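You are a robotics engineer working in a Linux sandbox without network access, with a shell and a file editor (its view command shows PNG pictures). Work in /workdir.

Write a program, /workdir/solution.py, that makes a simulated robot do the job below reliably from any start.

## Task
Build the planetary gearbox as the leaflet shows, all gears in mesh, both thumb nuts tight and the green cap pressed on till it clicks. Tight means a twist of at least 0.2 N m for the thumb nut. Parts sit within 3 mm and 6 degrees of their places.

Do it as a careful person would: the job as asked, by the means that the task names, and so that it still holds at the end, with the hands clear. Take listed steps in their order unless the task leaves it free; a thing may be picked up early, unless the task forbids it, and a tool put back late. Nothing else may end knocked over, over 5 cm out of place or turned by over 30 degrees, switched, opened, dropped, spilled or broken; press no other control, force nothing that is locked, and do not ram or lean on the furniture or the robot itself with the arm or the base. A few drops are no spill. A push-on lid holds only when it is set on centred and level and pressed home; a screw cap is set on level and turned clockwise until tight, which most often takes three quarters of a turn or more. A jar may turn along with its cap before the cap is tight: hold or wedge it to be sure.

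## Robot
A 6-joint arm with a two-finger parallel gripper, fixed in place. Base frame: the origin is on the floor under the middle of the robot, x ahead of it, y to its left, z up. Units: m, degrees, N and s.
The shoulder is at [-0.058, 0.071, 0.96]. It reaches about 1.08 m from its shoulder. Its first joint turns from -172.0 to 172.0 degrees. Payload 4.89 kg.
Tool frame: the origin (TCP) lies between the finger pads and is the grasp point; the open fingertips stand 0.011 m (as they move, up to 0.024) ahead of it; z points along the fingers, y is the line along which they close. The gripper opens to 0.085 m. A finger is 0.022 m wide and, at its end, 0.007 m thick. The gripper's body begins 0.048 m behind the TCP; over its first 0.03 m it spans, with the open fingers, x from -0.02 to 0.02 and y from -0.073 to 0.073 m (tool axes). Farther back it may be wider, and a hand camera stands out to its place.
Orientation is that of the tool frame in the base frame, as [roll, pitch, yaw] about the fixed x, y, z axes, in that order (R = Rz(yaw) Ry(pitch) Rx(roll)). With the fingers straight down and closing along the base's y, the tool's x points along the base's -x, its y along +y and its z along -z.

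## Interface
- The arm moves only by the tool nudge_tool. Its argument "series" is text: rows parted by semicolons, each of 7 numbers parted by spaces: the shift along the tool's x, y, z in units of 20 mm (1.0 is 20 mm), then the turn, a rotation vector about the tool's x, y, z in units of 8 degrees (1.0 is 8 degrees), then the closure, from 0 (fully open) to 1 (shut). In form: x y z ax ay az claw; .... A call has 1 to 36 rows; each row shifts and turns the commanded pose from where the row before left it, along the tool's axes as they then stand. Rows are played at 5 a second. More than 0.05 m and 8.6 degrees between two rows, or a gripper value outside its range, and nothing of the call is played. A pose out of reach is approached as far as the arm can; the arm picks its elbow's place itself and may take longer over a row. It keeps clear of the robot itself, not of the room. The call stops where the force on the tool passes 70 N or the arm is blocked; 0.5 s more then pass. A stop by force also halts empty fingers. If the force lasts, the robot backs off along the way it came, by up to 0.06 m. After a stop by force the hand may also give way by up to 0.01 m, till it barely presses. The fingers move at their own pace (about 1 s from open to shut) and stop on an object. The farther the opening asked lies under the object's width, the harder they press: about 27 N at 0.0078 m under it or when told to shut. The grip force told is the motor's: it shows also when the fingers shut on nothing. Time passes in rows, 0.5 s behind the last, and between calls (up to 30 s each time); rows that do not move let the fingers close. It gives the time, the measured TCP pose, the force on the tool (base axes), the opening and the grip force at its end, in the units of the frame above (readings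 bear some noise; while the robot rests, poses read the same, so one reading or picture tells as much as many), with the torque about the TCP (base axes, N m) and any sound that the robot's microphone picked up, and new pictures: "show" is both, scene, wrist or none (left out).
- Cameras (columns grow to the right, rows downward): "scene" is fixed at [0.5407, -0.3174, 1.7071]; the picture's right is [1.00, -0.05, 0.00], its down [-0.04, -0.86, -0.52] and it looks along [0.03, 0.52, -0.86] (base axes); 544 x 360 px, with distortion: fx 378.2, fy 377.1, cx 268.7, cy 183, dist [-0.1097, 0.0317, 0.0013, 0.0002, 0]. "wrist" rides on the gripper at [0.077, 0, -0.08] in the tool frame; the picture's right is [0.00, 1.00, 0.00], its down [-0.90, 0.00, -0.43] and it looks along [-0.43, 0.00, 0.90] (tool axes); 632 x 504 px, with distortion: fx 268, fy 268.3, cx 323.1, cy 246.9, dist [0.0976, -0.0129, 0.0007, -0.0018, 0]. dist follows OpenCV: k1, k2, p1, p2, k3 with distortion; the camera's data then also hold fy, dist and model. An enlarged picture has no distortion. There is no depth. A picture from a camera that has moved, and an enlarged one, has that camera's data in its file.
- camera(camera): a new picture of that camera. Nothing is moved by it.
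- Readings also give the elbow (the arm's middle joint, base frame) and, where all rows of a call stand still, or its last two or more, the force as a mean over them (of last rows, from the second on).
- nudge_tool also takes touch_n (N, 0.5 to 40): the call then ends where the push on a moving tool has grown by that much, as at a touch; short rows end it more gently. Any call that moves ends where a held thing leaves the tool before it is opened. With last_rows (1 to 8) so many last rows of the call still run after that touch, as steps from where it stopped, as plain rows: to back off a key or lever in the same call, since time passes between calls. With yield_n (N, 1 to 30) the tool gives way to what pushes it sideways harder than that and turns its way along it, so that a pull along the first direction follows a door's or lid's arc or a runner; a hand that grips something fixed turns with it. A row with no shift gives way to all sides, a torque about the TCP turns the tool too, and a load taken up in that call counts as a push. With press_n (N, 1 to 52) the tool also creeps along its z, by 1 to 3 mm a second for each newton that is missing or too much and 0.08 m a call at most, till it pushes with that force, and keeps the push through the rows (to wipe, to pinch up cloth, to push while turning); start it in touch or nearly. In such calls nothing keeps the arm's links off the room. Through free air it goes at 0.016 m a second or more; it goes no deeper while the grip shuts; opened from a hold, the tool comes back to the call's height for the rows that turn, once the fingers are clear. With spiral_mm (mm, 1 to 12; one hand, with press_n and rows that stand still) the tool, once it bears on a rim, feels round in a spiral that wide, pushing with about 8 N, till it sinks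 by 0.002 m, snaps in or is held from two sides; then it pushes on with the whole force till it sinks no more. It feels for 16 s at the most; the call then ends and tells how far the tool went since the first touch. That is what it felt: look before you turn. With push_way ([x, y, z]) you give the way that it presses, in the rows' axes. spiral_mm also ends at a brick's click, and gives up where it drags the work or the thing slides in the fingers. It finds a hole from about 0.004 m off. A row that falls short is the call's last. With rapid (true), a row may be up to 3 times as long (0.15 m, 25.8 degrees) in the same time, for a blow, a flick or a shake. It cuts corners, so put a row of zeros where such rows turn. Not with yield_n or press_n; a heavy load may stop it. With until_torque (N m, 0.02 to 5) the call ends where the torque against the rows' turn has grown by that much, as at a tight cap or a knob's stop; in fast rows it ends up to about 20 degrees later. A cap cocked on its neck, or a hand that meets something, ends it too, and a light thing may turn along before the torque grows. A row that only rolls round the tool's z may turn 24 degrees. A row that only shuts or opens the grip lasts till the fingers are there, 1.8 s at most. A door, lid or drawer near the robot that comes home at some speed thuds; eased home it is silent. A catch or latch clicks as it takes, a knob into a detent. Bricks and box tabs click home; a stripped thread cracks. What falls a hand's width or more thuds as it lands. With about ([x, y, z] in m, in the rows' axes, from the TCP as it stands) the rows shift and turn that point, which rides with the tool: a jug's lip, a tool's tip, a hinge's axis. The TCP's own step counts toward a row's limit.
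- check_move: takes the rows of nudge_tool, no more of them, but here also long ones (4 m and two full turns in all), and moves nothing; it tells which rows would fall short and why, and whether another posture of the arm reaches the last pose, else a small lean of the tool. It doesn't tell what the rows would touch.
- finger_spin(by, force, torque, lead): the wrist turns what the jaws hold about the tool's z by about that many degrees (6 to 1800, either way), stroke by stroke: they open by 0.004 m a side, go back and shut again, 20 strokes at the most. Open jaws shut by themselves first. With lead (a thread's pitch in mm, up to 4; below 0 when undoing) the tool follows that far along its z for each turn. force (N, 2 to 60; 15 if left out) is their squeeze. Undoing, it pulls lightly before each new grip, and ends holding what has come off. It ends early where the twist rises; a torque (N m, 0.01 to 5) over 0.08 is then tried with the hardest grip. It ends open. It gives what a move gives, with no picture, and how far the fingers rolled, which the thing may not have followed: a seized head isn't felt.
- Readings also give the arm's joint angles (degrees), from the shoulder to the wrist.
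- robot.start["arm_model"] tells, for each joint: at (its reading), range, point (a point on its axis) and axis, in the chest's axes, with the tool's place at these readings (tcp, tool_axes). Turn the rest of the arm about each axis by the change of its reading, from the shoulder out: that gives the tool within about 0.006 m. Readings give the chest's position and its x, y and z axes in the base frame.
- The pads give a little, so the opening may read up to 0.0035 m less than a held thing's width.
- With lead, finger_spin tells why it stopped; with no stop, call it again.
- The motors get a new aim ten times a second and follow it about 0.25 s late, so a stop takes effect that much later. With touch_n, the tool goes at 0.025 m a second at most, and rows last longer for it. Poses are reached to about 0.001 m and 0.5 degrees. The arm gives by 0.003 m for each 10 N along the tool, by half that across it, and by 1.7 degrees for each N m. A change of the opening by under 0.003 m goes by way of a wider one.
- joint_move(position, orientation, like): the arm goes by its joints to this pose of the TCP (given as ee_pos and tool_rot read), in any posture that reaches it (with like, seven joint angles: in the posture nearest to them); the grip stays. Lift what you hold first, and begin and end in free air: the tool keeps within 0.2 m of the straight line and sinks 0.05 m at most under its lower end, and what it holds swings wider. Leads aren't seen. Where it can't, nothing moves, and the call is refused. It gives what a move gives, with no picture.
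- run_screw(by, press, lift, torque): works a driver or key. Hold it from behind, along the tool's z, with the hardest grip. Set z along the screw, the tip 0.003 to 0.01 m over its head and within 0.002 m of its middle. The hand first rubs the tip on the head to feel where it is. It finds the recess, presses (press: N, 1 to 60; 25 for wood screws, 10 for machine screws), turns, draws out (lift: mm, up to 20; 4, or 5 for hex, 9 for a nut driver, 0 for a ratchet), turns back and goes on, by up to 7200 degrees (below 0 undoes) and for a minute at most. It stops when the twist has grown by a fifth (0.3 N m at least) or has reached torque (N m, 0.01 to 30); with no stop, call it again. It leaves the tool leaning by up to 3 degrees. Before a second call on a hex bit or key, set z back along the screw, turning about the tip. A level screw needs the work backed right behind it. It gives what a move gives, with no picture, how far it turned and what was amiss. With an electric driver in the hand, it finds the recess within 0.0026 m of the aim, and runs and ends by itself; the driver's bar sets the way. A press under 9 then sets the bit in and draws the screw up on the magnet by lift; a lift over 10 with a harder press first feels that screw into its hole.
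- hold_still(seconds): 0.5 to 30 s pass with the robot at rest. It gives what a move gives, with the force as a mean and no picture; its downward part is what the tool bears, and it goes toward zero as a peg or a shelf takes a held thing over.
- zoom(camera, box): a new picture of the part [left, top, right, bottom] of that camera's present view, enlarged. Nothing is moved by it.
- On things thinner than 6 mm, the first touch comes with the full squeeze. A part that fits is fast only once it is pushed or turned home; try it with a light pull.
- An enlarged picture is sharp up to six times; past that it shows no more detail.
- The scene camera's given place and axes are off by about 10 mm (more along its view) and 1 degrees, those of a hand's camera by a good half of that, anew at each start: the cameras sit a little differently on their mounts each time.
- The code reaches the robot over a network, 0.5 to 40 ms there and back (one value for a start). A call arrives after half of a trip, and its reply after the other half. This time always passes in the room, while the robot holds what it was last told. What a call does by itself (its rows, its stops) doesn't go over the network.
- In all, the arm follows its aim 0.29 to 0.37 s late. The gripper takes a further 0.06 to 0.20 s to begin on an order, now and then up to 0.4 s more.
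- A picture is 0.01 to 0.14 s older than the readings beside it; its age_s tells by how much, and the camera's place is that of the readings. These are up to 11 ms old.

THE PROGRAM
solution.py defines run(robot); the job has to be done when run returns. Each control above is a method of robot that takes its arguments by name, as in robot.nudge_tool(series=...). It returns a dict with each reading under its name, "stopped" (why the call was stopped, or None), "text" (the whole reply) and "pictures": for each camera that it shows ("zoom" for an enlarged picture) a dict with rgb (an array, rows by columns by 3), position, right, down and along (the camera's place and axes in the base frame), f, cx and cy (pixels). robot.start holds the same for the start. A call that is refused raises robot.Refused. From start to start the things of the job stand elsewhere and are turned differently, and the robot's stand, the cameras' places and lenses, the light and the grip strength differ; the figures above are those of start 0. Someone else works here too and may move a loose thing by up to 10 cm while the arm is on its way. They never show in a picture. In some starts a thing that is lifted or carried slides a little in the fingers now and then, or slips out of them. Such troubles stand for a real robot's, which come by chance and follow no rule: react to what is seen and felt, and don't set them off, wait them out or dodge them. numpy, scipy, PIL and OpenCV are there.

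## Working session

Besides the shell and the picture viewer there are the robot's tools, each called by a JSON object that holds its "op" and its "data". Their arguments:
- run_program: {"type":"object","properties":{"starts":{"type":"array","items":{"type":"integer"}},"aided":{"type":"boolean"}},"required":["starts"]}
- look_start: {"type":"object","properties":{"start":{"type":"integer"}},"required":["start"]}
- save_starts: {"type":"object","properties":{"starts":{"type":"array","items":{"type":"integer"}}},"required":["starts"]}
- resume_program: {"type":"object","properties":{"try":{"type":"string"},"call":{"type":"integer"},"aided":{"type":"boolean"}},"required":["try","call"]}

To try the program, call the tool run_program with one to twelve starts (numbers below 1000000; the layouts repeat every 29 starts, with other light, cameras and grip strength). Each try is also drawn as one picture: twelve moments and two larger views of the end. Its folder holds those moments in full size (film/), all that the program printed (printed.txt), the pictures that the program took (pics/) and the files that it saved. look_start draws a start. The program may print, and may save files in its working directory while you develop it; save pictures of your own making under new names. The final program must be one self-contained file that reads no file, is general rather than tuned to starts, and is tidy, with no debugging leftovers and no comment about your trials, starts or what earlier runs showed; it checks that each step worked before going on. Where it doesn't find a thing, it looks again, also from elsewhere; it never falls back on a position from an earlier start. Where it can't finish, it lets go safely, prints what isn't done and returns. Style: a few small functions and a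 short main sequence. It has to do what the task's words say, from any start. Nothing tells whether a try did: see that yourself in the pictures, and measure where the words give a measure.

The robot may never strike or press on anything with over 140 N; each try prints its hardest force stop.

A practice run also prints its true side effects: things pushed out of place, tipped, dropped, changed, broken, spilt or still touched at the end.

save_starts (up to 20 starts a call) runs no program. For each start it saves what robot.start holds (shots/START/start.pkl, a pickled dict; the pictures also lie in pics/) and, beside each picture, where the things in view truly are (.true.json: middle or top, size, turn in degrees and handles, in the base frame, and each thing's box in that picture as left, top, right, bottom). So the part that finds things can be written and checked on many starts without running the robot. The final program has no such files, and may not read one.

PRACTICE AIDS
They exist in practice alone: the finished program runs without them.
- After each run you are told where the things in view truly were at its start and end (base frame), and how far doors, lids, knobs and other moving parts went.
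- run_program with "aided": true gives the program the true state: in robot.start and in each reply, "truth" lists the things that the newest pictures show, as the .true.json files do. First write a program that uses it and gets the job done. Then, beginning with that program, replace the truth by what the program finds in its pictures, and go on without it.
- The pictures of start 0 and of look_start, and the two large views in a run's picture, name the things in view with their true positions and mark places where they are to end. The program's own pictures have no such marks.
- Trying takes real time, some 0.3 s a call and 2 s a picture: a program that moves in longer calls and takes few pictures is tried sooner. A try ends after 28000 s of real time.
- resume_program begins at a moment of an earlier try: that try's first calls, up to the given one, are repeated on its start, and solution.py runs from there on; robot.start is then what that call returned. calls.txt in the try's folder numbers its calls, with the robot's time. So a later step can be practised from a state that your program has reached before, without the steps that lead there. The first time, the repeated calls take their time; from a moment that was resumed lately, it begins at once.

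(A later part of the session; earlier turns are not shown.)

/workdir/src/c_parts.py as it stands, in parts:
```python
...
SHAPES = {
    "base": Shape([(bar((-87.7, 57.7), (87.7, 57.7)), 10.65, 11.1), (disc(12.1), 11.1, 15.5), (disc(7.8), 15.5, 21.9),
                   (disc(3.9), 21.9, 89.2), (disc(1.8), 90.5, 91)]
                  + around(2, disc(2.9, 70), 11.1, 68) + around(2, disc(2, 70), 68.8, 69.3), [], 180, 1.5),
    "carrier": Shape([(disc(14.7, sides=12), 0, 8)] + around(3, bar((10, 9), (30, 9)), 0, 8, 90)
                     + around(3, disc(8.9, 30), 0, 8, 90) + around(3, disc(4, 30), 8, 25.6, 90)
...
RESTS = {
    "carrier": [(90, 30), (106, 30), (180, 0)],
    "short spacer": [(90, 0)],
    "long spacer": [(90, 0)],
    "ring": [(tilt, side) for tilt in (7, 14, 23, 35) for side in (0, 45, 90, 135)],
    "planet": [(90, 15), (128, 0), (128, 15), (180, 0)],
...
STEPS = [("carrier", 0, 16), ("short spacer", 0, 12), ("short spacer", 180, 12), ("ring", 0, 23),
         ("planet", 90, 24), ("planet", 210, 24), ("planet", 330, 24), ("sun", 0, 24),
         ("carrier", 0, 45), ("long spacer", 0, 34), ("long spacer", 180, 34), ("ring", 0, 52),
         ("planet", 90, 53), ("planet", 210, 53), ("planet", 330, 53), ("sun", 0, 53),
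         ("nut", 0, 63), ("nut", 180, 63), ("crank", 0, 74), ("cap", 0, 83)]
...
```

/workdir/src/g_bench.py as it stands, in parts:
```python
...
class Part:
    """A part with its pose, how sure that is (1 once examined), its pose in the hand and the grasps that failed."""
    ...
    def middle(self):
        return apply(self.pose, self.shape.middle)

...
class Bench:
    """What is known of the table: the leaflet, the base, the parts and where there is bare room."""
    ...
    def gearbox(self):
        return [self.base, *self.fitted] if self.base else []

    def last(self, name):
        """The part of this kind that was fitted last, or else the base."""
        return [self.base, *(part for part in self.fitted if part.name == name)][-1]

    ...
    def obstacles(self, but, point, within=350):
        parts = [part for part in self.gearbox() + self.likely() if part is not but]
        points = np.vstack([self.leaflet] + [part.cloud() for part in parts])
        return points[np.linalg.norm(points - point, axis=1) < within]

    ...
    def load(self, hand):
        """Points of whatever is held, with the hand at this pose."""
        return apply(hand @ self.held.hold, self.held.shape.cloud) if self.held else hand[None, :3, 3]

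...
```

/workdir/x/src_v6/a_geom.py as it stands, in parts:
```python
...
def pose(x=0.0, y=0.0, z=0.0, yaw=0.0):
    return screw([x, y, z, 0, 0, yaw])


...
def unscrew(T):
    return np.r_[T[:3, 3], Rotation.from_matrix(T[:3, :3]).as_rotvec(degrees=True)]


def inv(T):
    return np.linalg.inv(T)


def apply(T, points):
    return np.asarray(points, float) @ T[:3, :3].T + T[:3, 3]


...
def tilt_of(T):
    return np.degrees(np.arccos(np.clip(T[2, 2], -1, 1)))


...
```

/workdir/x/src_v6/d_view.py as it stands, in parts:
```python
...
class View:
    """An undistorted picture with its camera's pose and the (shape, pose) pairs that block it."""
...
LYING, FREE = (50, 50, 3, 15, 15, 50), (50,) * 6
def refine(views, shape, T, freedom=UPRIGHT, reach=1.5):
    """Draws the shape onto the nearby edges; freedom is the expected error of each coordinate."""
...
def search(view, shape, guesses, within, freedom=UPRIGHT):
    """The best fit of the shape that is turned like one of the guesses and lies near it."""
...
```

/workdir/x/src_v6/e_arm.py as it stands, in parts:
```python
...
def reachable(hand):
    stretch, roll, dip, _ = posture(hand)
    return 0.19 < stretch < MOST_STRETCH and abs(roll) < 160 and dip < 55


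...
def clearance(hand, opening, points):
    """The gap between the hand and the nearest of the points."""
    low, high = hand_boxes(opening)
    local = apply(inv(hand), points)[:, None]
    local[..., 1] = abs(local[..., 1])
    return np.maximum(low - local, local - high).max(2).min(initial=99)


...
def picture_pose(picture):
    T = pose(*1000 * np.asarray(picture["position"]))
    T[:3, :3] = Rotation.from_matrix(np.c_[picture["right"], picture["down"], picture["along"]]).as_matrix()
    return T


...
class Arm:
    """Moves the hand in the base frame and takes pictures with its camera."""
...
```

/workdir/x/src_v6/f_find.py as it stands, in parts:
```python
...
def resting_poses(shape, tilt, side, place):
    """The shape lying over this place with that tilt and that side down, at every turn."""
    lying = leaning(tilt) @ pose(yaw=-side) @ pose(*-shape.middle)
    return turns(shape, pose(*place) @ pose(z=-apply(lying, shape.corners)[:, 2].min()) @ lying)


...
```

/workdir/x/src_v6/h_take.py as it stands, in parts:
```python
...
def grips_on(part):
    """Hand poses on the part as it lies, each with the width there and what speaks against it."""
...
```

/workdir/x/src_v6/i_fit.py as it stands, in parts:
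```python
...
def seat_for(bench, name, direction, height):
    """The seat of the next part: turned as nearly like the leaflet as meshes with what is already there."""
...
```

View /workdir/v/m.png

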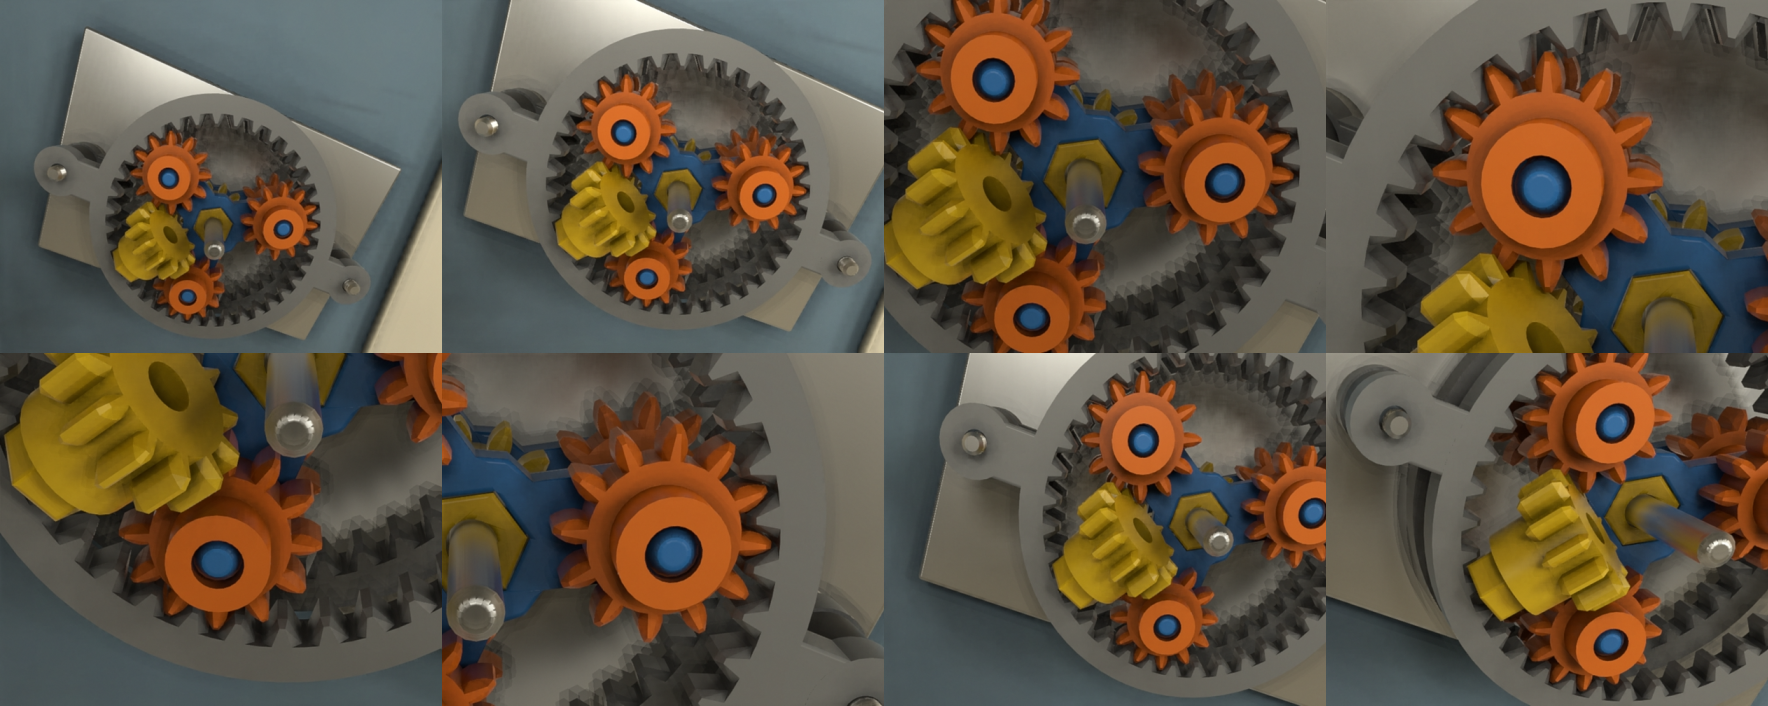

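```bash
cd /workdir && cat > x/t7.py <<'E'
exec(open('x/vw.py').read())
cv2.setNumThreads(1)
def ld(run,n):
    p=json.load(open(f'runs/{run}/pics/{n}_zoom.json')); p['rgb']=cv2.imread(f'runs/{run}/pics/{n}_zoom.png')[:,:,::-1].copy()
    return View(p,picture_pose(p))
B=pose(732,-288,740,-145.5)
b=Bench.__new__(Bench); b.arm=Arm.__new__(Arm); b.table=740; b.leaflet=np.zeros((0,3)); b.base=Part('base',B); b.loose=[]; b.fitted=[]; b.held=None
for st in STEPS[:15]: b.fitted.append(Part(st[0],seat_for(b,*st).pose))
import os
if not os.path.exists('x/sun130.pkl'):
    vs=[]
    for n in (652,655):
        v=ld('050_start130',n); ring=b.last('ring')
        T,s=search(v,ring.shape,[ring.pose],15,FREE); T,s=refine([v],ring.shape,T,FREE); v.camera=ring.pose@inv(T)@v.camera; print(n,s,unscrew(inv(ring.pose)@T))
        v.blockers=[(p.shape,p.pose) for p in b.gearbox()]; vs.append(v)
    sh=SHAPES['sun']
    fits=[search(vs[0],sh,resting_poses(sh,t,s,[722,-316,z]),12,LYING) for t,s in RESTS['sun'][:4] for z in (790,)]
    fits=[refine(vs,sh,refine(vs,sh,T,FREE,4)[0],FREE) for T,_ in fits]
    T,s=max(fits,key=lambda f:f[1]); print(s,tilt_of(T),apply(T,sh.middle)); pickle.dump(T,open('x/sun130.pkl','wb'))
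T=pickle.load(open('x/sun130.pkl','rb')); part=Part('sun',T); obs=b.obstacles(part,part.middle())
obs=obs[obs[:,2]>785]
for spare in (10,5):
    res=[]
    for held,w,c in grips_on(part):
        hand=T@held
        if clearance(held,w+2,part.shape.cloud)>0 and reachable(hand):
            r=clearance(hand,w+spare,obs)
            if r>-3: r=min([r]+[clearance(hand@pose(z=z),w+spare,obs) for z in (25,50)])
            res.append((r,w,c,tilt_of(hand),hand[2,3]))
    for w in (16,23,33.5): print(spare,np.array(sorted([r for r in res if r[1]==w],reverse=True)[:3]))
E
time timeout 150 python3 x/t7.py
```

```text
652 0.7801717335268423 [-0.45 -2.46 -1.14  0.15 -0.64  0.23]
655 0.7746082602123447 [-0.49 -2.35 -1.67  0.02 -0.5   0.28]
0.5664689070164011 107.5229034881727 [ 722.06 -316.5   805.77]
10 [[ -3.6   16.   331.44  35.   792.68]
 [ -3.6   16.   294.94  35.   792.68]
 [ -3.6   16.   311.17  40.15 792.4 ]]
10 [[ -2.44  23.   394.39  12.18 802.07]
 [ -2.44  23.   356.76  12.18 802.07]
 [ -2.48  23.   374.86  17.97 801.3 ]]
10 [[ -2.89  33.5  713.29  48.55 813.27]
 [ -2.89  33.5  701.29  48.55 810.29]
 [ -2.89  33.5  674.61  48.55 813.27]]
5 [[ -3.89  16.   345.96  30.11 797.83]
 [ -3.89  16.   337.96  30.11 796.1 ]
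 [ -3.89  16.   325.44  35.   797.19]]
5 [[ -1.66  23.   458.02  13.01 805.39]
 [ -1.66  23.   496.4   13.01 805.39]
 [ -1.66  23.   465.61   7.49 804.54]]
5 [[ -2.76  33.5  271.98  47.68 813.18]
 [ -2.76  33.5  307.78  47.68 813.18]
 [ -3.01  33.5  549.98  24.72 810.23]]
real	0m8.534s
user	0m8.162s
sys	0m0.201s
```

```bash
cd /workdir && cmp solution.py x/final_v2.py && echo unchanged
```

```text
unchanged
```

{"op": "run_program", "data": {"starts": [136,137,138,139,140,141,142,143,144,145]}}

```text
start 136: the program ran to its end; ended at 1047 s after 543 calls; force stops 0; side effects: none; picture: runs/051_start136/film.png
truly, at the start (base frame, m): gearbox base middle [0.655, 0.266, 0.785], turned -39.0 degrees; planet carrier middle [0.387, 0.529, 0.758], turned 50.0 degrees; short spacer middle [0.779, 0.308, 0.745], turned -32.0 degrees; ring gear middle [0.512, 0.44, 0.749], turned -46.0 degrees; planet gear middle [0.573, 0.191, 0.75], turned 67.0 degrees; planet gear middle [0.486, 0.21, 0.75], turned -88.0 degrees; planet gear middle [0.381, 0.313, 0.754], turned -50.0 degrees; sun gear middle [0.459, 0.29, 0.758], turned 57.0 degrees; planet carrier middle [0.946, 0.046, 0.758], turned -39.0 degrees; long spacer middle [0.772, -0.091, 0.753], turned -99.0 degrees; long spacer middle [0.743, -0.054, 0.753], turned 102.0 degrees; ring gear middle [0.826, 0.125, 0.749], turned -39.0 degrees; planet gear middle [0.698, 0.043, 0.754], turned -117.0 degrees; planet gear middle [0.606, 0.049, 0.75], turned 77.0 degrees; planet gear middle [0.922, -0.174, 0.75], turned -111.0 degrees; sun gear middle [0.898, -0.053, 0.758], turned -157.0 degrees
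truly, at the end (base frame, m): gearbox base middle [0.656, 0.265, 0.785], turned -39.0 degrees; planet carrier middle [0.648, 0.266, 0.798], turned 81.0 degrees; ring gear middle [0.656, 0.265, 0.797], turned -39.0 degrees; planet gear middle [0.626, 0.27, 0.773], turned 67.0 degrees; planet gear middle [0.666, 0.238, 0.773], turned -173.0 degrees; planet gear middle [0.667, 0.236, 0.802], turned -114.0 degrees; sun gear middle [0.655, 0.265, 0.777], turned 20.0 degrees; planet carrier middle [0.66, 0.271, 0.769], turned -39.0 degrees; long spacer middle [0.601, 0.309, 0.783], turned -89.0 degrees; long spacer middle [0.71, 0.221, 0.783], turned 122.0 degrees; ring gear middle [0.656, 0.265, 0.768], turned -39.0 degrees; planet gear middle [0.626, 0.269, 0.802], turned -84.0 degrees; planet gear middle [0.674, 0.289, 0.773], turned 125.0 degrees; planet gear middle [0.674, 0.288, 0.802], turned -85.0 degrees; sun gear middle [0.655, 0.265, 0.806], turned -158.0 degrees; hand crank middle [0.658, 0.263, 0.828], turned -38.0 degrees
Trying again: the crank has to be taken hold of anew
The gearbox is built.

start 137: the program ran to its end; ended at 1060 s after 553 calls; force stops 0; side effects: none; picture: runs/051_start137/film.png
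truly, at the start (base frame, m): gearbox base middle [0.69, 0.275, 0.785], turned -43.0 degrees; planet carrier middle [0.483, 0.589, 0.758], turned -45.0 degrees; short spacer middle [0.339, 0.533, 0.745], turned 76.0 degrees; short spacer middle [0.375, 0.395, 0.749], turned 48.0 degrees; ring gear middle [0.573, 0.477, 0.749], turned -45.0 degrees; planet gear middle [0.347, 0.32, 0.75], turned -117.0 degrees; planet gear middle [0.499, 0.191, 0.75], turned -57.0 degrees; planet gear middle [0.708, 0.411, 0.75], turned -147.0 degrees; sun gear middle [0.639, 0.686, 0.754], turned -15.0 degrees; planet carrier middle [1.067, -0.011, 0.754], turned 2.0 degrees; long spacer middle [0.821, 0.322, 0.749], turned -133.0 degrees; long spacer middle [0.579, 0.137, 0.749], turned -78.0 degrees; ring gear middle [0.901, 0.134, 0.749], turned -46.0 degrees; planet gear middle [0.836, -0.114, 0.754], turned 92.0 degrees; planet gear middle [0.813, -0.018, 0.754], turned 29.0 degrees; planet gear middle [0.827, 0.048, 0.754], turned -50.0 degrees
truly, at the end (base frame, m): gearbox base middle [0.69, 0.275, 0.785], turned -44.0 degrees; planet carrier middle [0.695, 0.28, 0.769], turned -43.0 degrees; ring gear middle [0.69, 0.275, 0.768], turned -44.0 degrees; planet gear middle [0.71, 0.297, 0.802], turned -150.0 degrees; planet gear middle [0.699, 0.246, 0.773], turned -119.0 degrees; planet gear middle [0.661, 0.282, 0.773], turned -180.0 degrees; sun gear middle [0.69, 0.275, 0.806], turned 17.0 degrees; planet carrier middle [0.695, 0.28, 0.798], turned -43.0 degrees; long spacer middle [0.741, 0.226, 0.783], turned -138.0 degrees; ring gear middle [0.69, 0.274, 0.797], turned -44.0 degrees; planet gear middle [0.661, 0.281, 0.802], turned 120.0 degrees; planet gear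 middle [0.699, 0.246, 0.802], turned 0.0 degrees; planet gear middle [0.711, 0.296, 0.773], turned 0.0 degrees; sun gear middle [0.69, 0.275, 0.777], turned -103.0 degrees; hand crank middle [0.692, 0.272, 0.828], turned -43.0 degrees; thumb nut middle [0.639, 0.323, 0.81], turned 135.0 degrees
Trying again: the fingers did not get hold of the short spacer
Trying again: the carrier has to be taken hold of anew
Trying again: stopped in row 22: the held thing left the tool; the commanded pose is now the measured one
The gearbox is built.

start 138: the program ran to its end; ended at 1083 s after 593 calls; force stops 1, the hardest at 70 N; side effects: none; picture: runs/051_start138/film.png
truly, at the start (base frame, m): gearbox base middle [0.633, 0.2, 0.785], turned -44.0 degrees; planet carrier middle [0.422, 0.52, 0.758], turned -25.0 degrees; short spacer middle [0.744, 0.272, 0.745], turned -20.0 degrees; short spacer middle [0.533, 0.015, 0.745], turned 42.0 degrees; ring gear middle [0.501, 0.397, 0.749], turned -45.0 degrees; planet gear middle [0.353, 0.385, 0.754], turned 79.0 degrees; planet gear middle [0.29, 0.331, 0.754], turned 36.0 degrees; planet gear middle [0.313, 0.438, 0.754], turned 176.0 degrees; sun gear middle [0.405, 0.235, 0.758], turned -120.0 degrees; planet carrier middle [0.928, 0.002, 0.758], turned -45.0 degrees; long spacer middle [0.565, -0.032, 0.749], turned -26.0 degrees; long spacer middle [0.667, 0.306, 0.749], turned 128.0 degrees; ring gear middle [0.817, 0.093, 0.749], turned -45.0 degrees; planet gear middle [0.638, -0.041, 0.754], turned 179.0 degrees; planet gear middle [0.59, 0.05, 0.75], turned 16.0 degrees; planet gear middle [1.013, 0.027, 0.75], turned -101.0 degrees
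truly, at the end (base frame, m): gearbox base middle [0.633, 0.2, 0.785], turned -44.0 degrees; planet carrier middle [0.638, 0.205, 0.798], turned -49.0 degrees; ring gear middle [0.633, 0.2, 0.797], turned -44.0 degrees; planet gear middle [0.654, 0.222, 0.773], turned 62.0 degrees; planet gear middle [0.604, 0.21, 0.802], turned 13.0 degrees; planet gear middle [0.638, 0.171, 0.802], turned 104.0 degrees; sun gear middle [0.632, 0.2, 0.806], turned 174.0 degrees; planet carrier middle [0.638, 0.206, 0.769], turned -44.0 degrees; long spacer middle [0.684, 0.152, 0.783], turned 134.0 degrees; ring gear middle [0.633, 0.2, 0.768], turned -44.0 degrees; planet gear middle [0.641, 0.171, 0.773], turned 152.0 degrees; planet gear middle [0.604, 0.207, 0.773], turned 152.0 degrees; planet gear middle [0.655, 0.22, 0.802], turned -49.0 degrees; sun gear middle [0.633, 0.2, 0.777], turned -166.0 degrees; hand crank middle [0.634, 0.197, 0.828], turned -66.0 degrees; thumb nut middle [0.683, 0.152, 0.81], turned -18.0 degrees
Trying again: stopped in row 10: the held thing left the tool; the commanded pose is now the measured one
Trying again: stopped in row 8: the held thing left the tool; the commanded pose is now the measured one
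Trying again: the sun has to be taken hold of anew
The gearbox is built.

start 139: the program ran to its end; ended at 991 s after 549 calls; force stops 0; side effects: none; picture: runs/051_start139/film.png
truly, at the start (base frame, m): gearbox base middle [0.572, 0.322, 0.785], turned -154.0 degrees; planet carrier middle [0.376, 0.624, 0.758], turned -45.0 degrees; short spacer middle [0.369, 0.42, 0.749], turned 118.0 degrees; short spacer middle [0.39, 0.197, 0.745], turned -7.0 degrees; ring gear middle [0.467, 0.513, 0.749], turned -45.0 degrees; planet gear middle [0.471, 0.699, 0.75], turned -18.0 degrees; planet gear middle [0.269, 0.618, 0.75], turned -120.0 degrees; planet gear middle [0.238, 0.503, 0.754], turned 82.0 degrees; sun gear middle [0.234, 0.354, 0.754], turned 129.0 degrees; planet carrier middle [0.999, 0.046, 0.754], turned -22.0 degrees; long spacer middle [0.607, 0.47, 0.749], turned -156.0 degrees; long spacer middle [0.778, -0.142, 0.749], turned 49.0 degrees; ring gear middle [0.781, 0.199, 0.749], turned -45.0 degrees; planet gear middle [0.58, 0.102, 0.754], turned 159.0 degrees; planet gear middle [0.509, 0.176, 0.75], turned -30.0 degrees; planet gear middle [0.656, 0.024, 0.754], turned 137.0 degrees
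truly, at the end (base frame, m): gearbox base middle [0.573, 0.322, 0.785], turned -154.0 degrees; planet carrier middle [0.577, 0.329, 0.769], turned -33.0 degrees; ring gear middle [0.573, 0.323, 0.768], turned -154.0 degrees; planet gear middle [0.586, 0.296, 0.802], turned -107.0 degrees; planet gear middle [0.59, 0.347, 0.802], turned -167.0 degrees; planet gear middle [0.543, 0.325, 0.802], turned 42.0 degrees; sun gear middle [0.572, 0.323, 0.806], turned 85.0 degrees; planet carrier middle [0.577, 0.329, 0.798], turned -35.0 degrees; ring gear middle [0.573, 0.323, 0.797], turned -154.0 degrees; planet gear middle [0.586, 0.296, 0.773], turned 101.0 degrees; planet gear middle [0.543, 0.324, 0.773], turned -20.0 degrees; planet gear middle [0.589, 0.347, 0.773], turned -169.0 degrees; sun gear middle [0.573, 0.322, 0.777], turned 86.0 degrees; hand crank middle [0.569, 0.321, 0.828], turned -155.0 degrees; thumb nut middle [0.635, 0.353, 0.81], turned 127.0 degrees; thumb nut middle [0.51, 0.291, 0.81], turned 23.0 degrees
Trying again: the fingers did not get hold of the planet
The gearbox is built.

start 140: the program ran to its end; ended at 1003 s after 549 calls; force stops 0; side effects: none; picture: runs/051_start140/film.png
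truly, at the start (base frame, m): gearbox base middle [0.644, 0.171, 0.785], turned -47.0 degrees; planet carrier middle [0.401, 0.469, 0.758], turned -14.0 degrees; short spacer middle [0.413, 0.307, 0.749], turned 28.0 degrees; short spacer middle [0.778, 0.231, 0.745], turned 6.0 degrees; ring gear middle [0.509, 0.358, 0.749], turned -136.0 degrees; planet gear middle [0.507, 0.043, 0.75], turned 158.0 degrees; planet gear middle [0.558, 0.501, 0.75], turned 64.0 degrees; planet gear middle [0.322, 0.387, 0.754], turned 45.0 degrees; sun gear middle [0.5, 0.152, 0.754], turned -68.0 degrees; planet carrier middle [0.963, -0.033, 0.758], turned -45.0 degrees; long spacer middle [0.744, -0.061, 0.753], turned 134.0 degrees; long spacer middle [0.572, -0.002, 0.749], turned 17.0 degrees; ring gear middle [0.852, 0.057, 0.749], turned -45.0 degrees; planet gear middle [0.455, 0.099, 0.75], turned 64.0 degrees; planet gear middle [1.087, 0.024, 0.75], turned -41.0 degrees; planet gear middle [0.969, -0.166, 0.75], turned -65.0 degrees
truly, at the end (base frame, m): gearbox base middle [0.644, 0.171, 0.785], turned -47.0 degrees; planet carrier middle [0.649, 0.175, 0.798], turned -47.0 degrees; ring gear middle [0.644, 0.171, 0.768], turned 133.0 degrees; planet gear middle [0.615, 0.179, 0.773], turned 149.0 degrees; planet gear middle [0.666, 0.191, 0.773], turned 57.0 degrees; planet gear middle [0.615, 0.179, 0.802], turned -1.0 degrees; sun gear middle [0.644, 0.17, 0.777], turned -107.0 degrees; planet carrier middle [0.649, 0.176, 0.769], turned -47.0 degrees; long spacer middle [0.692, 0.12, 0.783], turned 27.0 degrees; ring gear middle [0.643, 0.171, 0.797], turned -47.0 degrees; planet gear middle [0.651, 0.142, 0.773], turned -2.0 degrees; planet gear middle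 [0.651, 0.141, 0.802], turned -62.0 degrees; planet gear middle [0.665, 0.191, 0.802], turned -31.0 degrees; sun gear middle [0.644, 0.171, 0.806], turned -47.0 degrees; hand crank middle [0.646, 0.168, 0.828], turned -47.0 degrees; thumb nut middle [0.692, 0.12, 0.81], turned 68.0 degrees
Trying again: the planet has to be taken hold of anew
The gearbox is built.

start 141: the program ran to its end; ended at 1052 s after 557 calls; force stops 0; side effects: none; picture: runs/051_start141/film.png
truly, at the start (base frame, m): gearbox base middle [0.621, 0.423, 0.785], turned -45.0 degrees; planet carrier middle [0.409, 0.729, 0.758], turned 98.0 degrees; short spacer middle [0.387, 0.423, 0.749], turned 162.0 degrees; short spacer middle [0.395, 0.827, 0.745], turned -27.0 degrees; ring gear middle [0.503, 0.619, 0.749], turned -45.0 degrees; planet gear middle [0.278, 0.627, 0.754], turned 143.0 degrees; planet gear middle [0.344, 0.54, 0.754], turned 47.0 degrees; planet gear middle [0.498, 0.795, 0.75], turned -135.0 degrees; sun gear middle [0.453, 0.518, 0.758], turned -123.0 degrees; planet carrier middle [0.886, 0.065, 0.754], turned 112.0 degrees; long spacer middle [0.995, 0.292, 0.749], turned 126.0 degrees; long spacer middle [0.588, 0.254, 0.749], turned -146.0 degrees; ring gear middle [0.817, 0.305, 0.749], turned -45.0 degrees; planet gear middle [0.742, 0.485, 0.75], turned 62.0 degrees; planet gear middle [0.697, 0.129, 0.754], turned 17.0 degrees; planet gear middle [0.484, 0.299, 0.75], turned 118.0 degrees
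truly, at the end (base frame, m): gearbox base middle [0.621, 0.423, 0.785], turned -45.0 degrees; planet carrier middle [0.623, 0.416, 0.769], turned -164.0 degrees; ring gear middle [0.621, 0.424, 0.768], turned -45.0 degrees; planet gear middle [0.593, 0.431, 0.802], turned 121.0 degrees; planet gear middle [0.592, 0.431, 0.773], turned -2.0 degrees; planet gear middle [0.643, 0.444, 0.802], turned -150.0 degrees; sun gear middle [0.621, 0.423, 0.777], turned -104.0 degrees; planet carrier middle [0.624, 0.416, 0.798], turned -165.0 degrees; long spacer middle [0.572, 0.473, 0.783], turned 159.0 degrees; long spacer middle [0.671, 0.374, 0.783], turned -111.0 degrees; ring gear middle [0.621, 0.423, 0.797], turned -45.0 degrees; planet gear middle [0.629, 0.395, 0.773], turned 119.0 degrees; planet gear middle [0.629, 0.394, 0.802], turned 90.0 degrees; planet gear middle [0.642, 0.445, 0.773], turned 149.0 degrees; sun gear middle [0.621, 0.423, 0.806], turned 74.0 degrees; hand crank middle [0.624, 0.42, 0.828], turned -49.0 degrees
Trying again: the carrier is no longer where it was
Trying again: the long spacer has to be taken hold of anew
The gearbox is built.

start 142: the program ran to its end; ended at 965 s after 525 calls; force stops 0; side effects: none; picture: runs/051_start142/film.png
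truly, at the start (base frame, m): gearbox base middle [0.562, 0.127, 0.785], turned -118.0 degrees; planet carrier middle [0.405, 0.532, 0.758], turned -42.0 degrees; short spacer middle [0.581, 0.347, 0.745], turned -111.0 degrees; short spacer middle [0.378, 0.149, 0.745], turned 46.0 degrees; ring gear middle [0.501, 0.426, 0.749], turned -42.0 degrees; planet gear middle [0.38, 0.301, 0.754], turned -95.0 degrees; planet gear middle [0.658, 0.289, 0.75], turned 89.0 degrees; planet gear middle [0.327, 0.355, 0.754], turned 108.0 degrees; sun gear middle [0.386, 0.401, 0.758], turned -41.0 degrees; planet carrier middle [0.928, 0.002, 0.758], turned -45.0 degrees; long spacer middle [0.736, 0.031, 0.753], turned 164.0 degrees; long spacer middle [0.929, -0.1, 0.749], turned 139.0 degrees; ring gear middle [0.817, 0.093, 0.749], turned -45.0 degrees; planet gear middle [0.825, -0.241, 0.75], turned -107.0 degrees; planet gear middle [0.647, -0.115, 0.75], turned 24.0 degrees; planet gear middle [0.712, 0.181, 0.75], turned 132.0 degrees
truly, at the end (base frame, m): gearbox base middle [0.562, 0.127, 0.785], turned -118.0 degrees; planet carrier middle [0.569, 0.123, 0.798], turned -118.0 degrees; ring gear middle [0.562, 0.127, 0.797], turned -118.0 degrees; planet gear middle [0.589, 0.113, 0.773], turned -133.0 degrees; planet gear middle [0.537, 0.111, 0.773], turned 107.0 degrees; planet gear middle [0.537, 0.111, 0.802], turned 79.0 degrees; sun gear middle [0.562, 0.127, 0.806], turned -58.0 degrees; planet carrier middle [0.569, 0.124, 0.769], turned -117.0 degrees; long spacer middle [0.529, 0.065, 0.783], turned 171.0 degrees; long spacer middle [0.594, 0.189, 0.783], turned 171.0 degrees; ring gear middle [0.562, 0.127, 0.768], turned -118.0 degrees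; planet gear middle [0.588, 0.113, 0.802], turned -71.0 degrees; planet gear middle [0.561, 0.157, 0.802], turned 108.0 degrees; planet gear middle [0.561, 0.157, 0.773], turned 77.0 degrees; sun gear middle [0.562, 0.127, 0.777], turned 2.0 degrees; hand crank middle [0.56, 0.124, 0.828], turned -119.0 degrees
The gearbox is built.

start 143: the program ran to its end; ended at 991 s after 544 calls; force stops 0; side effects: none; picture: runs/051_start143/film.png
truly, at the start (base frame, m): gearbox base middle [0.59, 0.238, 0.785], turned -52.0 degrees; planet carrier middle [0.376, 0.553, 0.758], turned -45.0 degrees; short spacer middle [0.51, 0.333, 0.745], turned -157.0 degrees; short spacer middle [0.674, 0.349, 0.745], turned 77.0 degrees; ring gear middle [0.467, 0.442, 0.749], turned -45.0 degrees; planet gear middle [0.338, 0.41, 0.754], turned -176.0 degrees; planet gear middle [0.468, 0.098, 0.75], turned -74.0 degrees; planet gear middle [0.49, 0.164, 0.75], turned 18.0 degrees; sun gear middle [0.531, 0.605, 0.754], turned -12.0 degrees; planet carrier middle [0.893, 0.037, 0.758], turned -45.0 degrees; long spacer middle [0.68, -0.099, 0.753], turned 24.0 degrees; long spacer middle [0.714, 0.255, 0.749], turned -44.0 degrees; ring gear middle [0.781, 0.128, 0.749], turned -45.0 degrees; planet gear middle [0.573, 0.096, 0.75], turned -173.0 degrees; planet gear middle [0.62, 0.019, 0.754], turned 63.0 degrees; planet gear middle [0.779, -0.1, 0.754], turned -88.0 degrees
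truly, at the end (base frame, m): gearbox base middle [0.589, 0.238, 0.785], turned -53.0 degrees; planet carrier middle [0.595, 0.242, 0.798], turned -53.0 degrees; ring gear middle [0.59, 0.238, 0.797], turned -53.0 degrees; planet gear middle [0.593, 0.208, 0.802], turned 113.0 degrees; planet gear middle [0.613, 0.256, 0.773], turned -37.0 degrees; planet gear middle [0.562, 0.249, 0.773], turned -8.0 degrees; sun gear middle [0.589, 0.238, 0.777], turned -53.0 degrees; planet carrier middle [0.595, 0.242, 0.769], turned -53.0 degrees; long spacer middle [0.632, 0.182, 0.783], turned -53.0 degrees; ring gear middle [0.589, 0.238, 0.768], turned -53.0 degrees; planet gear middle [0.593, 0.208, 0.773], turned -97.0 degrees; planet gear middle [0.562, 0.249, 0.802], turned 81.0 degrees; planet gear middle [0.613, 0.256, 0.802], turned -66.0 degrees; sun gear middle [0.59, 0.238, 0.806], turned -173.0 degrees; hand crank middle [0.592, 0.234, 0.828], turned -53.0 degrees; thumb nut middle [0.547, 0.294, 0.81], turned -86.0 degrees
Trying again: the fingers did not get hold of the crank
The gearbox is built.

start 144: the program ran to its end; ended at 1023 s after 544 calls; force stops 0; side effects: none; picture: runs/051_start144/film.png
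truly, at the start (base frame, m): gearbox base middle [0.586, 0.3, 0.785], turned 48.0 degrees; planet carrier middle [0.412, 0.589, 0.758], turned -45.0 degrees; short spacer middle [0.67, 0.421, 0.745], turned 102.0 degrees; short spacer middle [0.386, 0.409, 0.749], turned -114.0 degrees; ring gear middle [0.503, 0.477, 0.749], turned -45.0 degrees; planet gear middle [0.313, 0.285, 0.75], turned -95.0 degrees; planet gear middle [0.549, 0.644, 0.75], turned 172.0 degrees; planet gear middle [0.383, 0.686, 0.75], turned -170.0 degrees; sun gear middle [0.47, 0.642, 0.754], turned -50.0 degrees; planet carrier middle [0.857, -0.013, 0.758], turned -43.0 degrees; long spacer middle [0.895, -0.139, 0.749], turned -130.0 degrees; long spacer middle [0.87, 0.06, 0.753], turned 131.0 degrees; ring gear middle [0.817, 0.163, 0.749], turned -45.0 degrees; planet gear middle [0.625, -0.029, 0.75], turned 134.0 degrees; planet gear middle [0.436, 0.206, 0.75], turned 143.0 degrees; planet gear middle [0.738, -0.01, 0.754], turned -168.0 degrees
truly, at the end (base frame, m): gearbox base middle [0.586, 0.3, 0.785], turned 48.0 degrees; planet carrier middle [0.592, 0.295, 0.769], turned -131.0 degrees; ring gear middle [0.586, 0.3, 0.768], turned 48.0 degrees; planet gear middle [0.558, 0.29, 0.773], turned -116.0 degrees; planet gear middle [0.558, 0.291, 0.802], turned 154.0 degrees; planet gear middle [0.593, 0.329, 0.802], turned -177.0 degrees; sun gear middle [0.586, 0.3, 0.806], turned -72.0 degrees; planet carrier middle [0.588, 0.307, 0.798], turned -13.0 degrees; long spacer middle [0.632, 0.352, 0.783], turned -88.0 degrees; long spacer middle [0.54, 0.247, 0.783], turned 149.0 degrees; ring gear middle [0.586, 0.3, 0.797], turned 48.0 degrees; planet gear middle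 [0.609, 0.28, 0.773], turned 124.0 degrees; planet gear middle [0.592, 0.329, 0.773], turned -177.0 degrees; planet gear middle [0.608, 0.28, 0.802], turned -146.0 degrees; sun gear middle [0.586, 0.3, 0.777], turned -132.0 degrees; hand crank middle [0.584, 0.298, 0.828], turned -132.0 degrees
Trying again: the short spacer is no longer where it was
The gearbox is built.

start 145: the program ran to its end; ended at 1044 s after 568 calls; force stops 0; side effects: none; picture: runs/051_start145/film.png
truly, at the start (base frame, m): gearbox base middle [0.613, 0.273, 0.785], turned -39.0 degrees; planet carrier middle [0.398, 0.587, 0.758], turned -120.0 degrees; short spacer middle [0.742, 0.35, 0.745], turned 7.0 degrees; short spacer middle [0.426, 0.229, 0.745], turned -129.0 degrees; ring gear middle [0.503, 0.477, 0.749], turned -45.0 degrees; planet gear middle [0.545, 0.631, 0.75], turned 22.0 degrees; planet gear middle [0.42, 0.359, 0.754], turned 158.0 degrees; planet gear middle [0.238, 0.366, 0.75], turned -2.0 degrees; sun gear middle [0.243, 0.522, 0.754], turned -86.0 degrees; planet carrier middle [0.793, -0.082, 0.758], turned -49.0 degrees; long spacer middle [0.723, -0.064, 0.753], turned 163.0 degrees; long spacer middle [0.823, 0.291, 0.749], turned 109.0 degrees; ring gear middle [0.817, 0.163, 0.749], turned -45.0 degrees; planet gear middle [0.904, -0.05, 0.75], turned 167.0 degrees; planet gear middle [0.667, 0.019, 0.754], turned -48.0 degrees; planet gear middle [1.031, 0.135, 0.75], turned -63.0 degrees
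truly, at the end (base frame, m): gearbox base middle [0.613, 0.273, 0.785], turned -39.0 degrees; planet carrier middle [0.615, 0.266, 0.769], turned -159.0 degrees; ring gear middle [0.613, 0.273, 0.797], turned -39.0 degrees; planet gear middle [0.624, 0.245, 0.773], turned -85.0 degrees; planet gear middle [0.632, 0.296, 0.773], turned -175.0 degrees; planet gear middle [0.584, 0.277, 0.802], turned -24.0 degrees; sun gear middle [0.613, 0.273, 0.806], turned -158.0 degrees; planet carrier middle [0.618, 0.278, 0.798], turned -38.0 degrees; long spacer middle [0.558, 0.317, 0.783], turned 130.0 degrees; long spacer middle [0.667, 0.229, 0.783], turned 69.0 degrees; ring gear middle [0.613, 0.273, 0.768], turned -39.0 degrees; planet gear middle [0.624, 0.245, 0.802], turned 154.0 degrees; planet gear middle [0.583, 0.277, 0.773], turned -25.0 degrees; planet gear middle [0.632, 0.296, 0.802], turned -56.0 degrees; sun gear middle [0.613, 0.273, 0.777], turned 21.0 degrees; hand crank middle [0.616, 0.271, 0.828], turned -38.0 degrees
Trying again: the carrier is no longer where it was
Trying again: the planet has to be taken hold of anew
Trying again: the nut has to be taken hold of anew
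The gearbox is built.
```

```bash
cd /workdir; cmp solution.py x/final_v2.py && echo same; ls runs | tail -12; ls runs/051_start138 runs/051_start138/film; cat runs/051_start138/printed.txt | tail -60
```

```text
same
050_start134
050_start135
051_start136
051_start137
051_start138
051_start139
051_start140
051_start141
051_start142
051_start143
051_start144
051_start145
runs/051_start138:
calls.txt
film
film.png
pics
printed.txt
solution.py

runs/051_start138/film:
00_0s.png
01_39s.png
02_86s.png
03_116s.png
04_172s.png
05_251s.png
06_354s.png
07_493s.png
08_703s.png
09_824s.png
10_967s.png
11_1083s.png
Trying again: stopped in row 10: the held thing left the tool; the commanded pose is now the measured one
Trying again: stopped in row 8: the held thing left the tool; the commanded pose is now the measured one
Trying again: the sun has to be taken hold of anew
The gearbox is built.
```

```bash
cd /workdir; grep -n -i "stop\|force" runs/051_start138/calls.txt | head -40; wc -l runs/051_start138/calls.txt; head -5 runs/051_start138/calls.txt | cut -c1-300; cat mont.py
```

```text
593 runs/051_start138/calls.txt
1 2.3 s nudge_tool
2 2.3 s zoom
3 5.1 s nudge_tool
4 5.1 s zoom
5 7.0 s nudge_tool
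import sys,cv2,numpy as np
out=sys.argv[1]; cols=int(sys.argv[2]); sc=float(sys.argv[3]); fs=sys.argv[4:]
ims=[cv2.imread(f) for f in fs]
ims=[cv2.resize(i,None,fx=sc,fy=sc,interpolation=cv2.INTER_CUBIC if sc>1 else cv2.INTER_AREA) for i in ims]
h=max(i.shape[0] for i in ims); w=max(i.shape[1] for i in ims)
rows=(len(ims)+cols-1)//cols
M=np.zeros((rows*h,cols*w,3),np.uint8)
for k,i in enumerate(ims):
    r,c=divmod(k,cols); M[r*h:r*h+i.shape[0],c*w:c*w+i.shape[1]]=i
cv2.imwrite(out,M)
```

View /workdir/runs/051_start138/film.png

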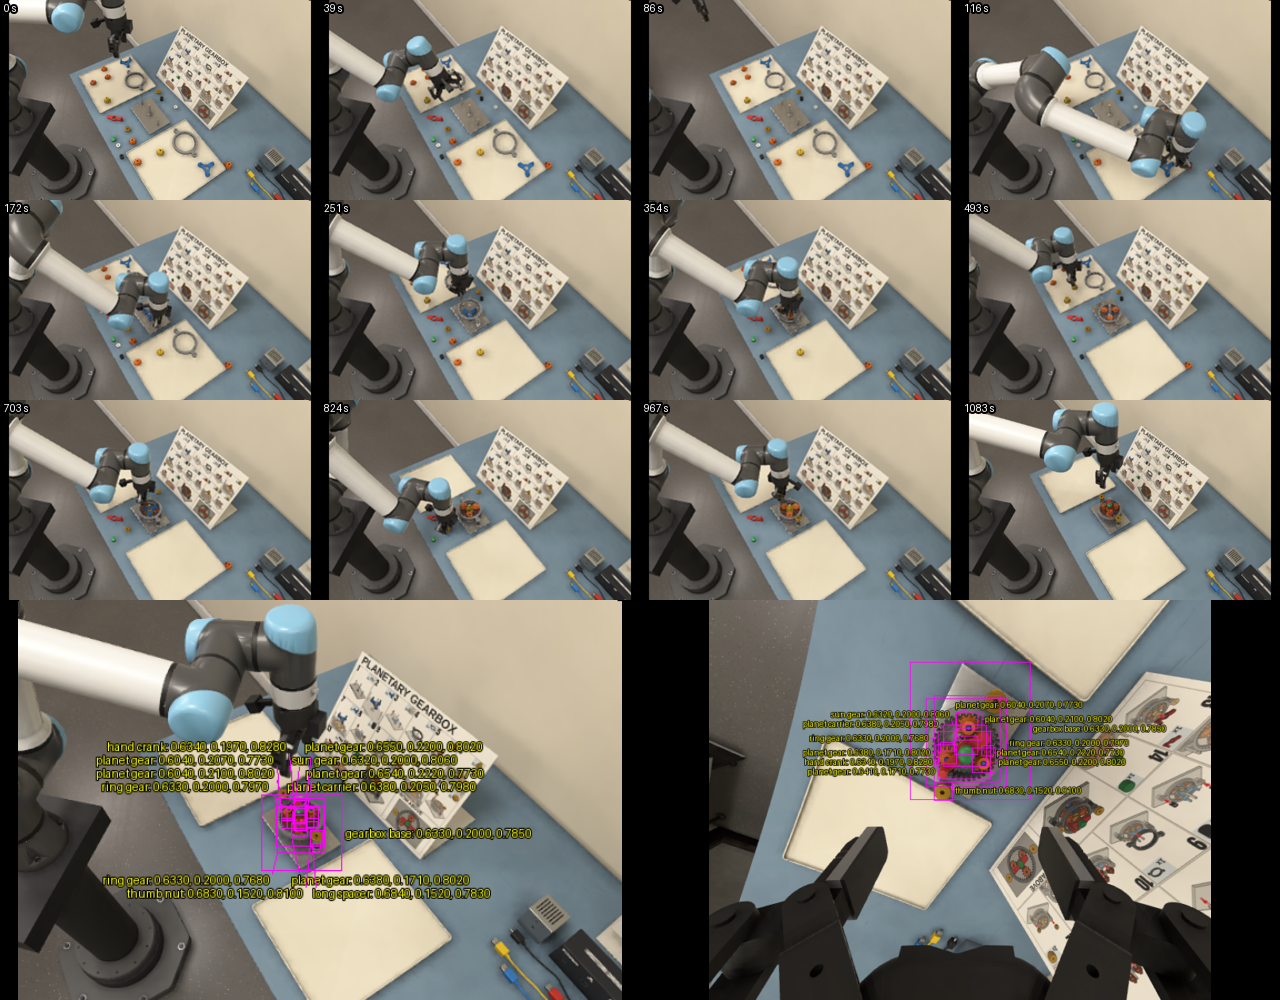

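```bash
cd /workdir; ls runs/051_start138/pics | grep png | tr '\n' ' '; echo; ls src; grep -n "^def \|^class " solution.py | tr '\n' ';'
```

```text
000_scene.png 000_wrist.png 002_zoom.png 005_zoom.png 007_zoom.png 009_zoom.png 012_zoom.png 014_zoom.png 017_zoom.png 019_zoom.png 022_zoom.png 024_zoom.png 026_zoom.png 029_zoom.png 031_zoom.png 034_zoom.png 036_zoom.png 039_zoom.png 042_zoom.png 045_zoom.png 048_zoom.png 051_zoom.png 054_zoom.png 057_zoom.png 060_zoom.png 063_zoom.png 065_zoom.png 068_zoom.png 074_zoom.png 075_zoom.png 084_zoom.png 087_zoom.png 089_zoom.png 091_zoom.png 097_zoom.png 098_zoom.png 108_zoom.png 110_zoom.png 113_zoom.png 115_zoom.png 121_zoom.png 122_zoom.png 131_zoom.png 133_zoom.png 135_zoom.png 138_zoom.png 143_zoom.png 144_zoom.png 153_zoom.png 159_zoom.png 161_zoom.png 163_zoom.png 164_zoom.png 165_zoom.png 168_zoom.png 170_zoom.png 176_zoom.png 177_zoom.png 178_zoom.png 181_zoom.png 183_zoom.png 184_zoom.png 186_zoom.png 187_zoom.png 189_zoom.png 191_zoom.png 197_zoom.png 198_zoom.png 206_zoom.png 209_zoom.png 210_zoom.png 211_zoom.png 213_zoom.png 215_zoom.png 220_zoom.png 221_zoom.png 230_zoom.png 232_zoom.png 233_zoom.png 234_zoom.png 236_zoom.png 239_zoom.png 244_zoom.png 245_zoom.png 254_zoom.png 256_zoom.png 257_zoom.png 258_zoom.png 259_zoom.png 260_zoom.png 261_zoom.png 263_zoom.png 265_zoom.png 272_zoom.png 273_zoom.png 274_zoom.png 275_zoom.png 276_zoom.png 277_zoom.png 279_zoom.png 281_zoom.png 282_zoom.png 283_zoom.png 284_zoom.png 286_zoom.png 287_zoom.png 288_zoom.png 290_zoom.png 292_zoom.png 295_zoom.png 304_zoom.png 305_zoom.png 306_zoom.png 307_zoom.png 308_zoom.png 309_zoom.png 311_zoom.png 314_zoom.png 319_zoom.png 320_zoom.png 329_zoom.png 332_zoom.png 333_zoom.png 334_zoom.png 336_zoom.png 338_zoom.png 343_zoom.png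 344_zoom.png 353_zoom.png 355_zoom.png 356_zoom.png 358_zoom.png 360_zoom.png 365_zoom.png 366_zoom.png 375_zoom.png 377_zoom.png 378_zoom.png 380_zoom.png 382_zoom.png 387_zoom.png 388_zoom.png 397_zoom.png 399_zoom.png 400_zoom.png 402_zoom.png 404_zoom.png 409_zoom.png 410_zoom.png 419_zoom.png 421_zoom.png 423_zoom.png 424_zoom.png 425_zoom.png 427_zoom.png 429_zoom.png 434_zoom.png 435_zoom.png 444_zoom.png 446_zoom.png 447_zoom.png 448_zoom.png 450_zoom.png 452_zoom.png 457_zoom.png 458_zoom.png 467_zoom.png 469_zoom.png 470_zoom.png 471_zoom.png 473_zoom.png 475_zoom.png 480_zoom.png 481_zoom.png 489_zoom.png 492_zoom.png 493_zoom.png 494_zoom.png 495_zoom.png 496_zoom.png 497_zoom.png 499_zoom.png 501_zoom.png 506_zoom.png 507_zoom.png 515_zoom.png 517_zoom.png 518_zoom.png 520_zoom.png 522_zoom.png 528_zoom.png 529_zoom.png 555_zoom.png 557_zoom.png 558_zoom.png 561_zoom.png 563_zoom.png 568_zoom.png 569_zoom.png 595_zoom.png 597_zoom.png 598_zoom.png 599_zoom.png 601_zoom.png 604_zoom.png 609_zoom.png 610_zoom.png 618_zoom.png 620_zoom.png 621_zoom.png 623_zoom.png 625_zoom.png 630_zoom.png 631_zoom.png 645_zoom.png 
a_geom.py
b_shape.py
c_parts.py
d_view.py
e_arm.py
f_find.py
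g_bench.py
h_take.py
i_fit.py
j_main.py
18:def pose(x=0.0, y=0.0, z=0.0, yaw=0.0):;22:def screw(six):;30:def leaning(angle):;34:def unscrew(T):;38:def inv(T):;42:def apply(T, points):;46:def nudged(T, six):;53:def at_height(T, z):;57:def yaw_of(T):;61:def tilt_of(T):;65:def wrap(angle, period=360.0):;69:def sweep(angle, step):;74:def apart(A, B):;79:def gap_between(points, others):;83:def unit(v):;89:def disc(radius, x=0.0, y=0.0, sides=36, phase=0.0):;94:def bar(*stations):;100:def around(count, outline, low, high, phase=0.0):;105:class Shape:;184:def gear_prisms():;189:def hexagon(across_flats):;216:def round_grips(width, height, step=15, phase=0, dislike=0.0):;220:def face_grips(thickness, x=0.0):;271:def even_grain(rgb):;276:class View:;366:def refine(views, shape, T, freedom=UPRIGHT, reach=1.5):;391:def edge_field(rgb):;399:def correlate(field, pixels, normals, span):;410:def search(view, shape, guesses, within, freedom=UPRIGHT):;430:def turns(shape, T):;449:class Trouble(Exception):;453:class Hopeless(Exception):;457:def posture(hand):;471:def reachable(hand):;476:def within_reach(hand):;487:def rolled(point, roll=0.0):;492:def hand_boxes(opening):;502:def clearance(hand, opening, points):;510:def lowest_point(hand, opening):;516:def picture_pose(picture):;522:def between(start, goal, step):;536:class Arm:;628:def facing(point, distance, ahead=0.0):;654:def has_colour(name, rgb):;661:def looks_like(view, name, T):;668:def convincing(name, support):;673:def sightings(view, name, table):;696:def patches(view, name, table):;708:def resting_poses(shape, tilt, side, place):;714:def tipped(shape, T):;719:def evidence(views, shape, T):;724:def stereo_points(one, other):;737:def standing_sheet(points, table, centre):;757:def true_mount(views, mount, base):;782:class Part:;800:class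 Bench:;864:def find_base(bench):;876:def calibrate(bench):;905:def look_at(bench, part, margin):;914:def rise(shape, expected, seen):;919:def ways_to_lie(bench, part):;932:def possible(bench, view, part, T):;940:def likeliest(bench, views, part, fits):;946:def note_part(bench, view, new):;960:def look_round(bench, point, missing=None):;977:def survey(bench, missing=None, shift=(0, 0)):;985:def bare_spots(bench, views):;1003:def best_in_both(bench, views, part, guesses):;1008:def examine(bench, part):;1031:def locate(bench, name):;1051:def grips_on(part):;1067:def placings(seat, hold, opening, obstacles):;1077:def choose_grip(bench, part, view, seat):;1096:def underfoot(view, hand, opening, floor):;1104:def crossing(first, second, part):;1112:def untilted(T, upright, shape, slack):;1120:def pick(bench, part, views, seat):;1148:def draw_out(bench):;1161:def measure_hold(bench):;1179:def release(bench):;1187:def room_to_leave(bench, part):;1202:def free_hand(bench):;1223:def seat_for(bench, name, direction, height):;1246:def on_seat(seat, part):;1251:def choose_placing(bench, seat):;1266:def shift_gearbox(bench, T):;1272:def track_base(bench):;1286:def line_up(bench, step):;1302:def thread_on(arm, part, seat, goal):;1311:def lower_home(arm, part, seat, goal):;1327:def insert(bench, step):;1346:def level_ring(bench, ring):;1364:def start_thread(arm, nut):;1369:def free_rolls(bench, point, opening):;1380:def turn_stage(bench, sun, seat):;1388:def tighten(bench, nut):;1416:def press_cap(bench, cap):;1432:def sits(bench, part):;1444:def confirm(bench, part):;1455:def take_stock(bench, name):;1478:def get_bearings(bench):;1483:def fit(bench, step):;1500:def keep_trying(action, bench, *details):;1510:def withdraw(bench):;1520:def run(robot):;
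```

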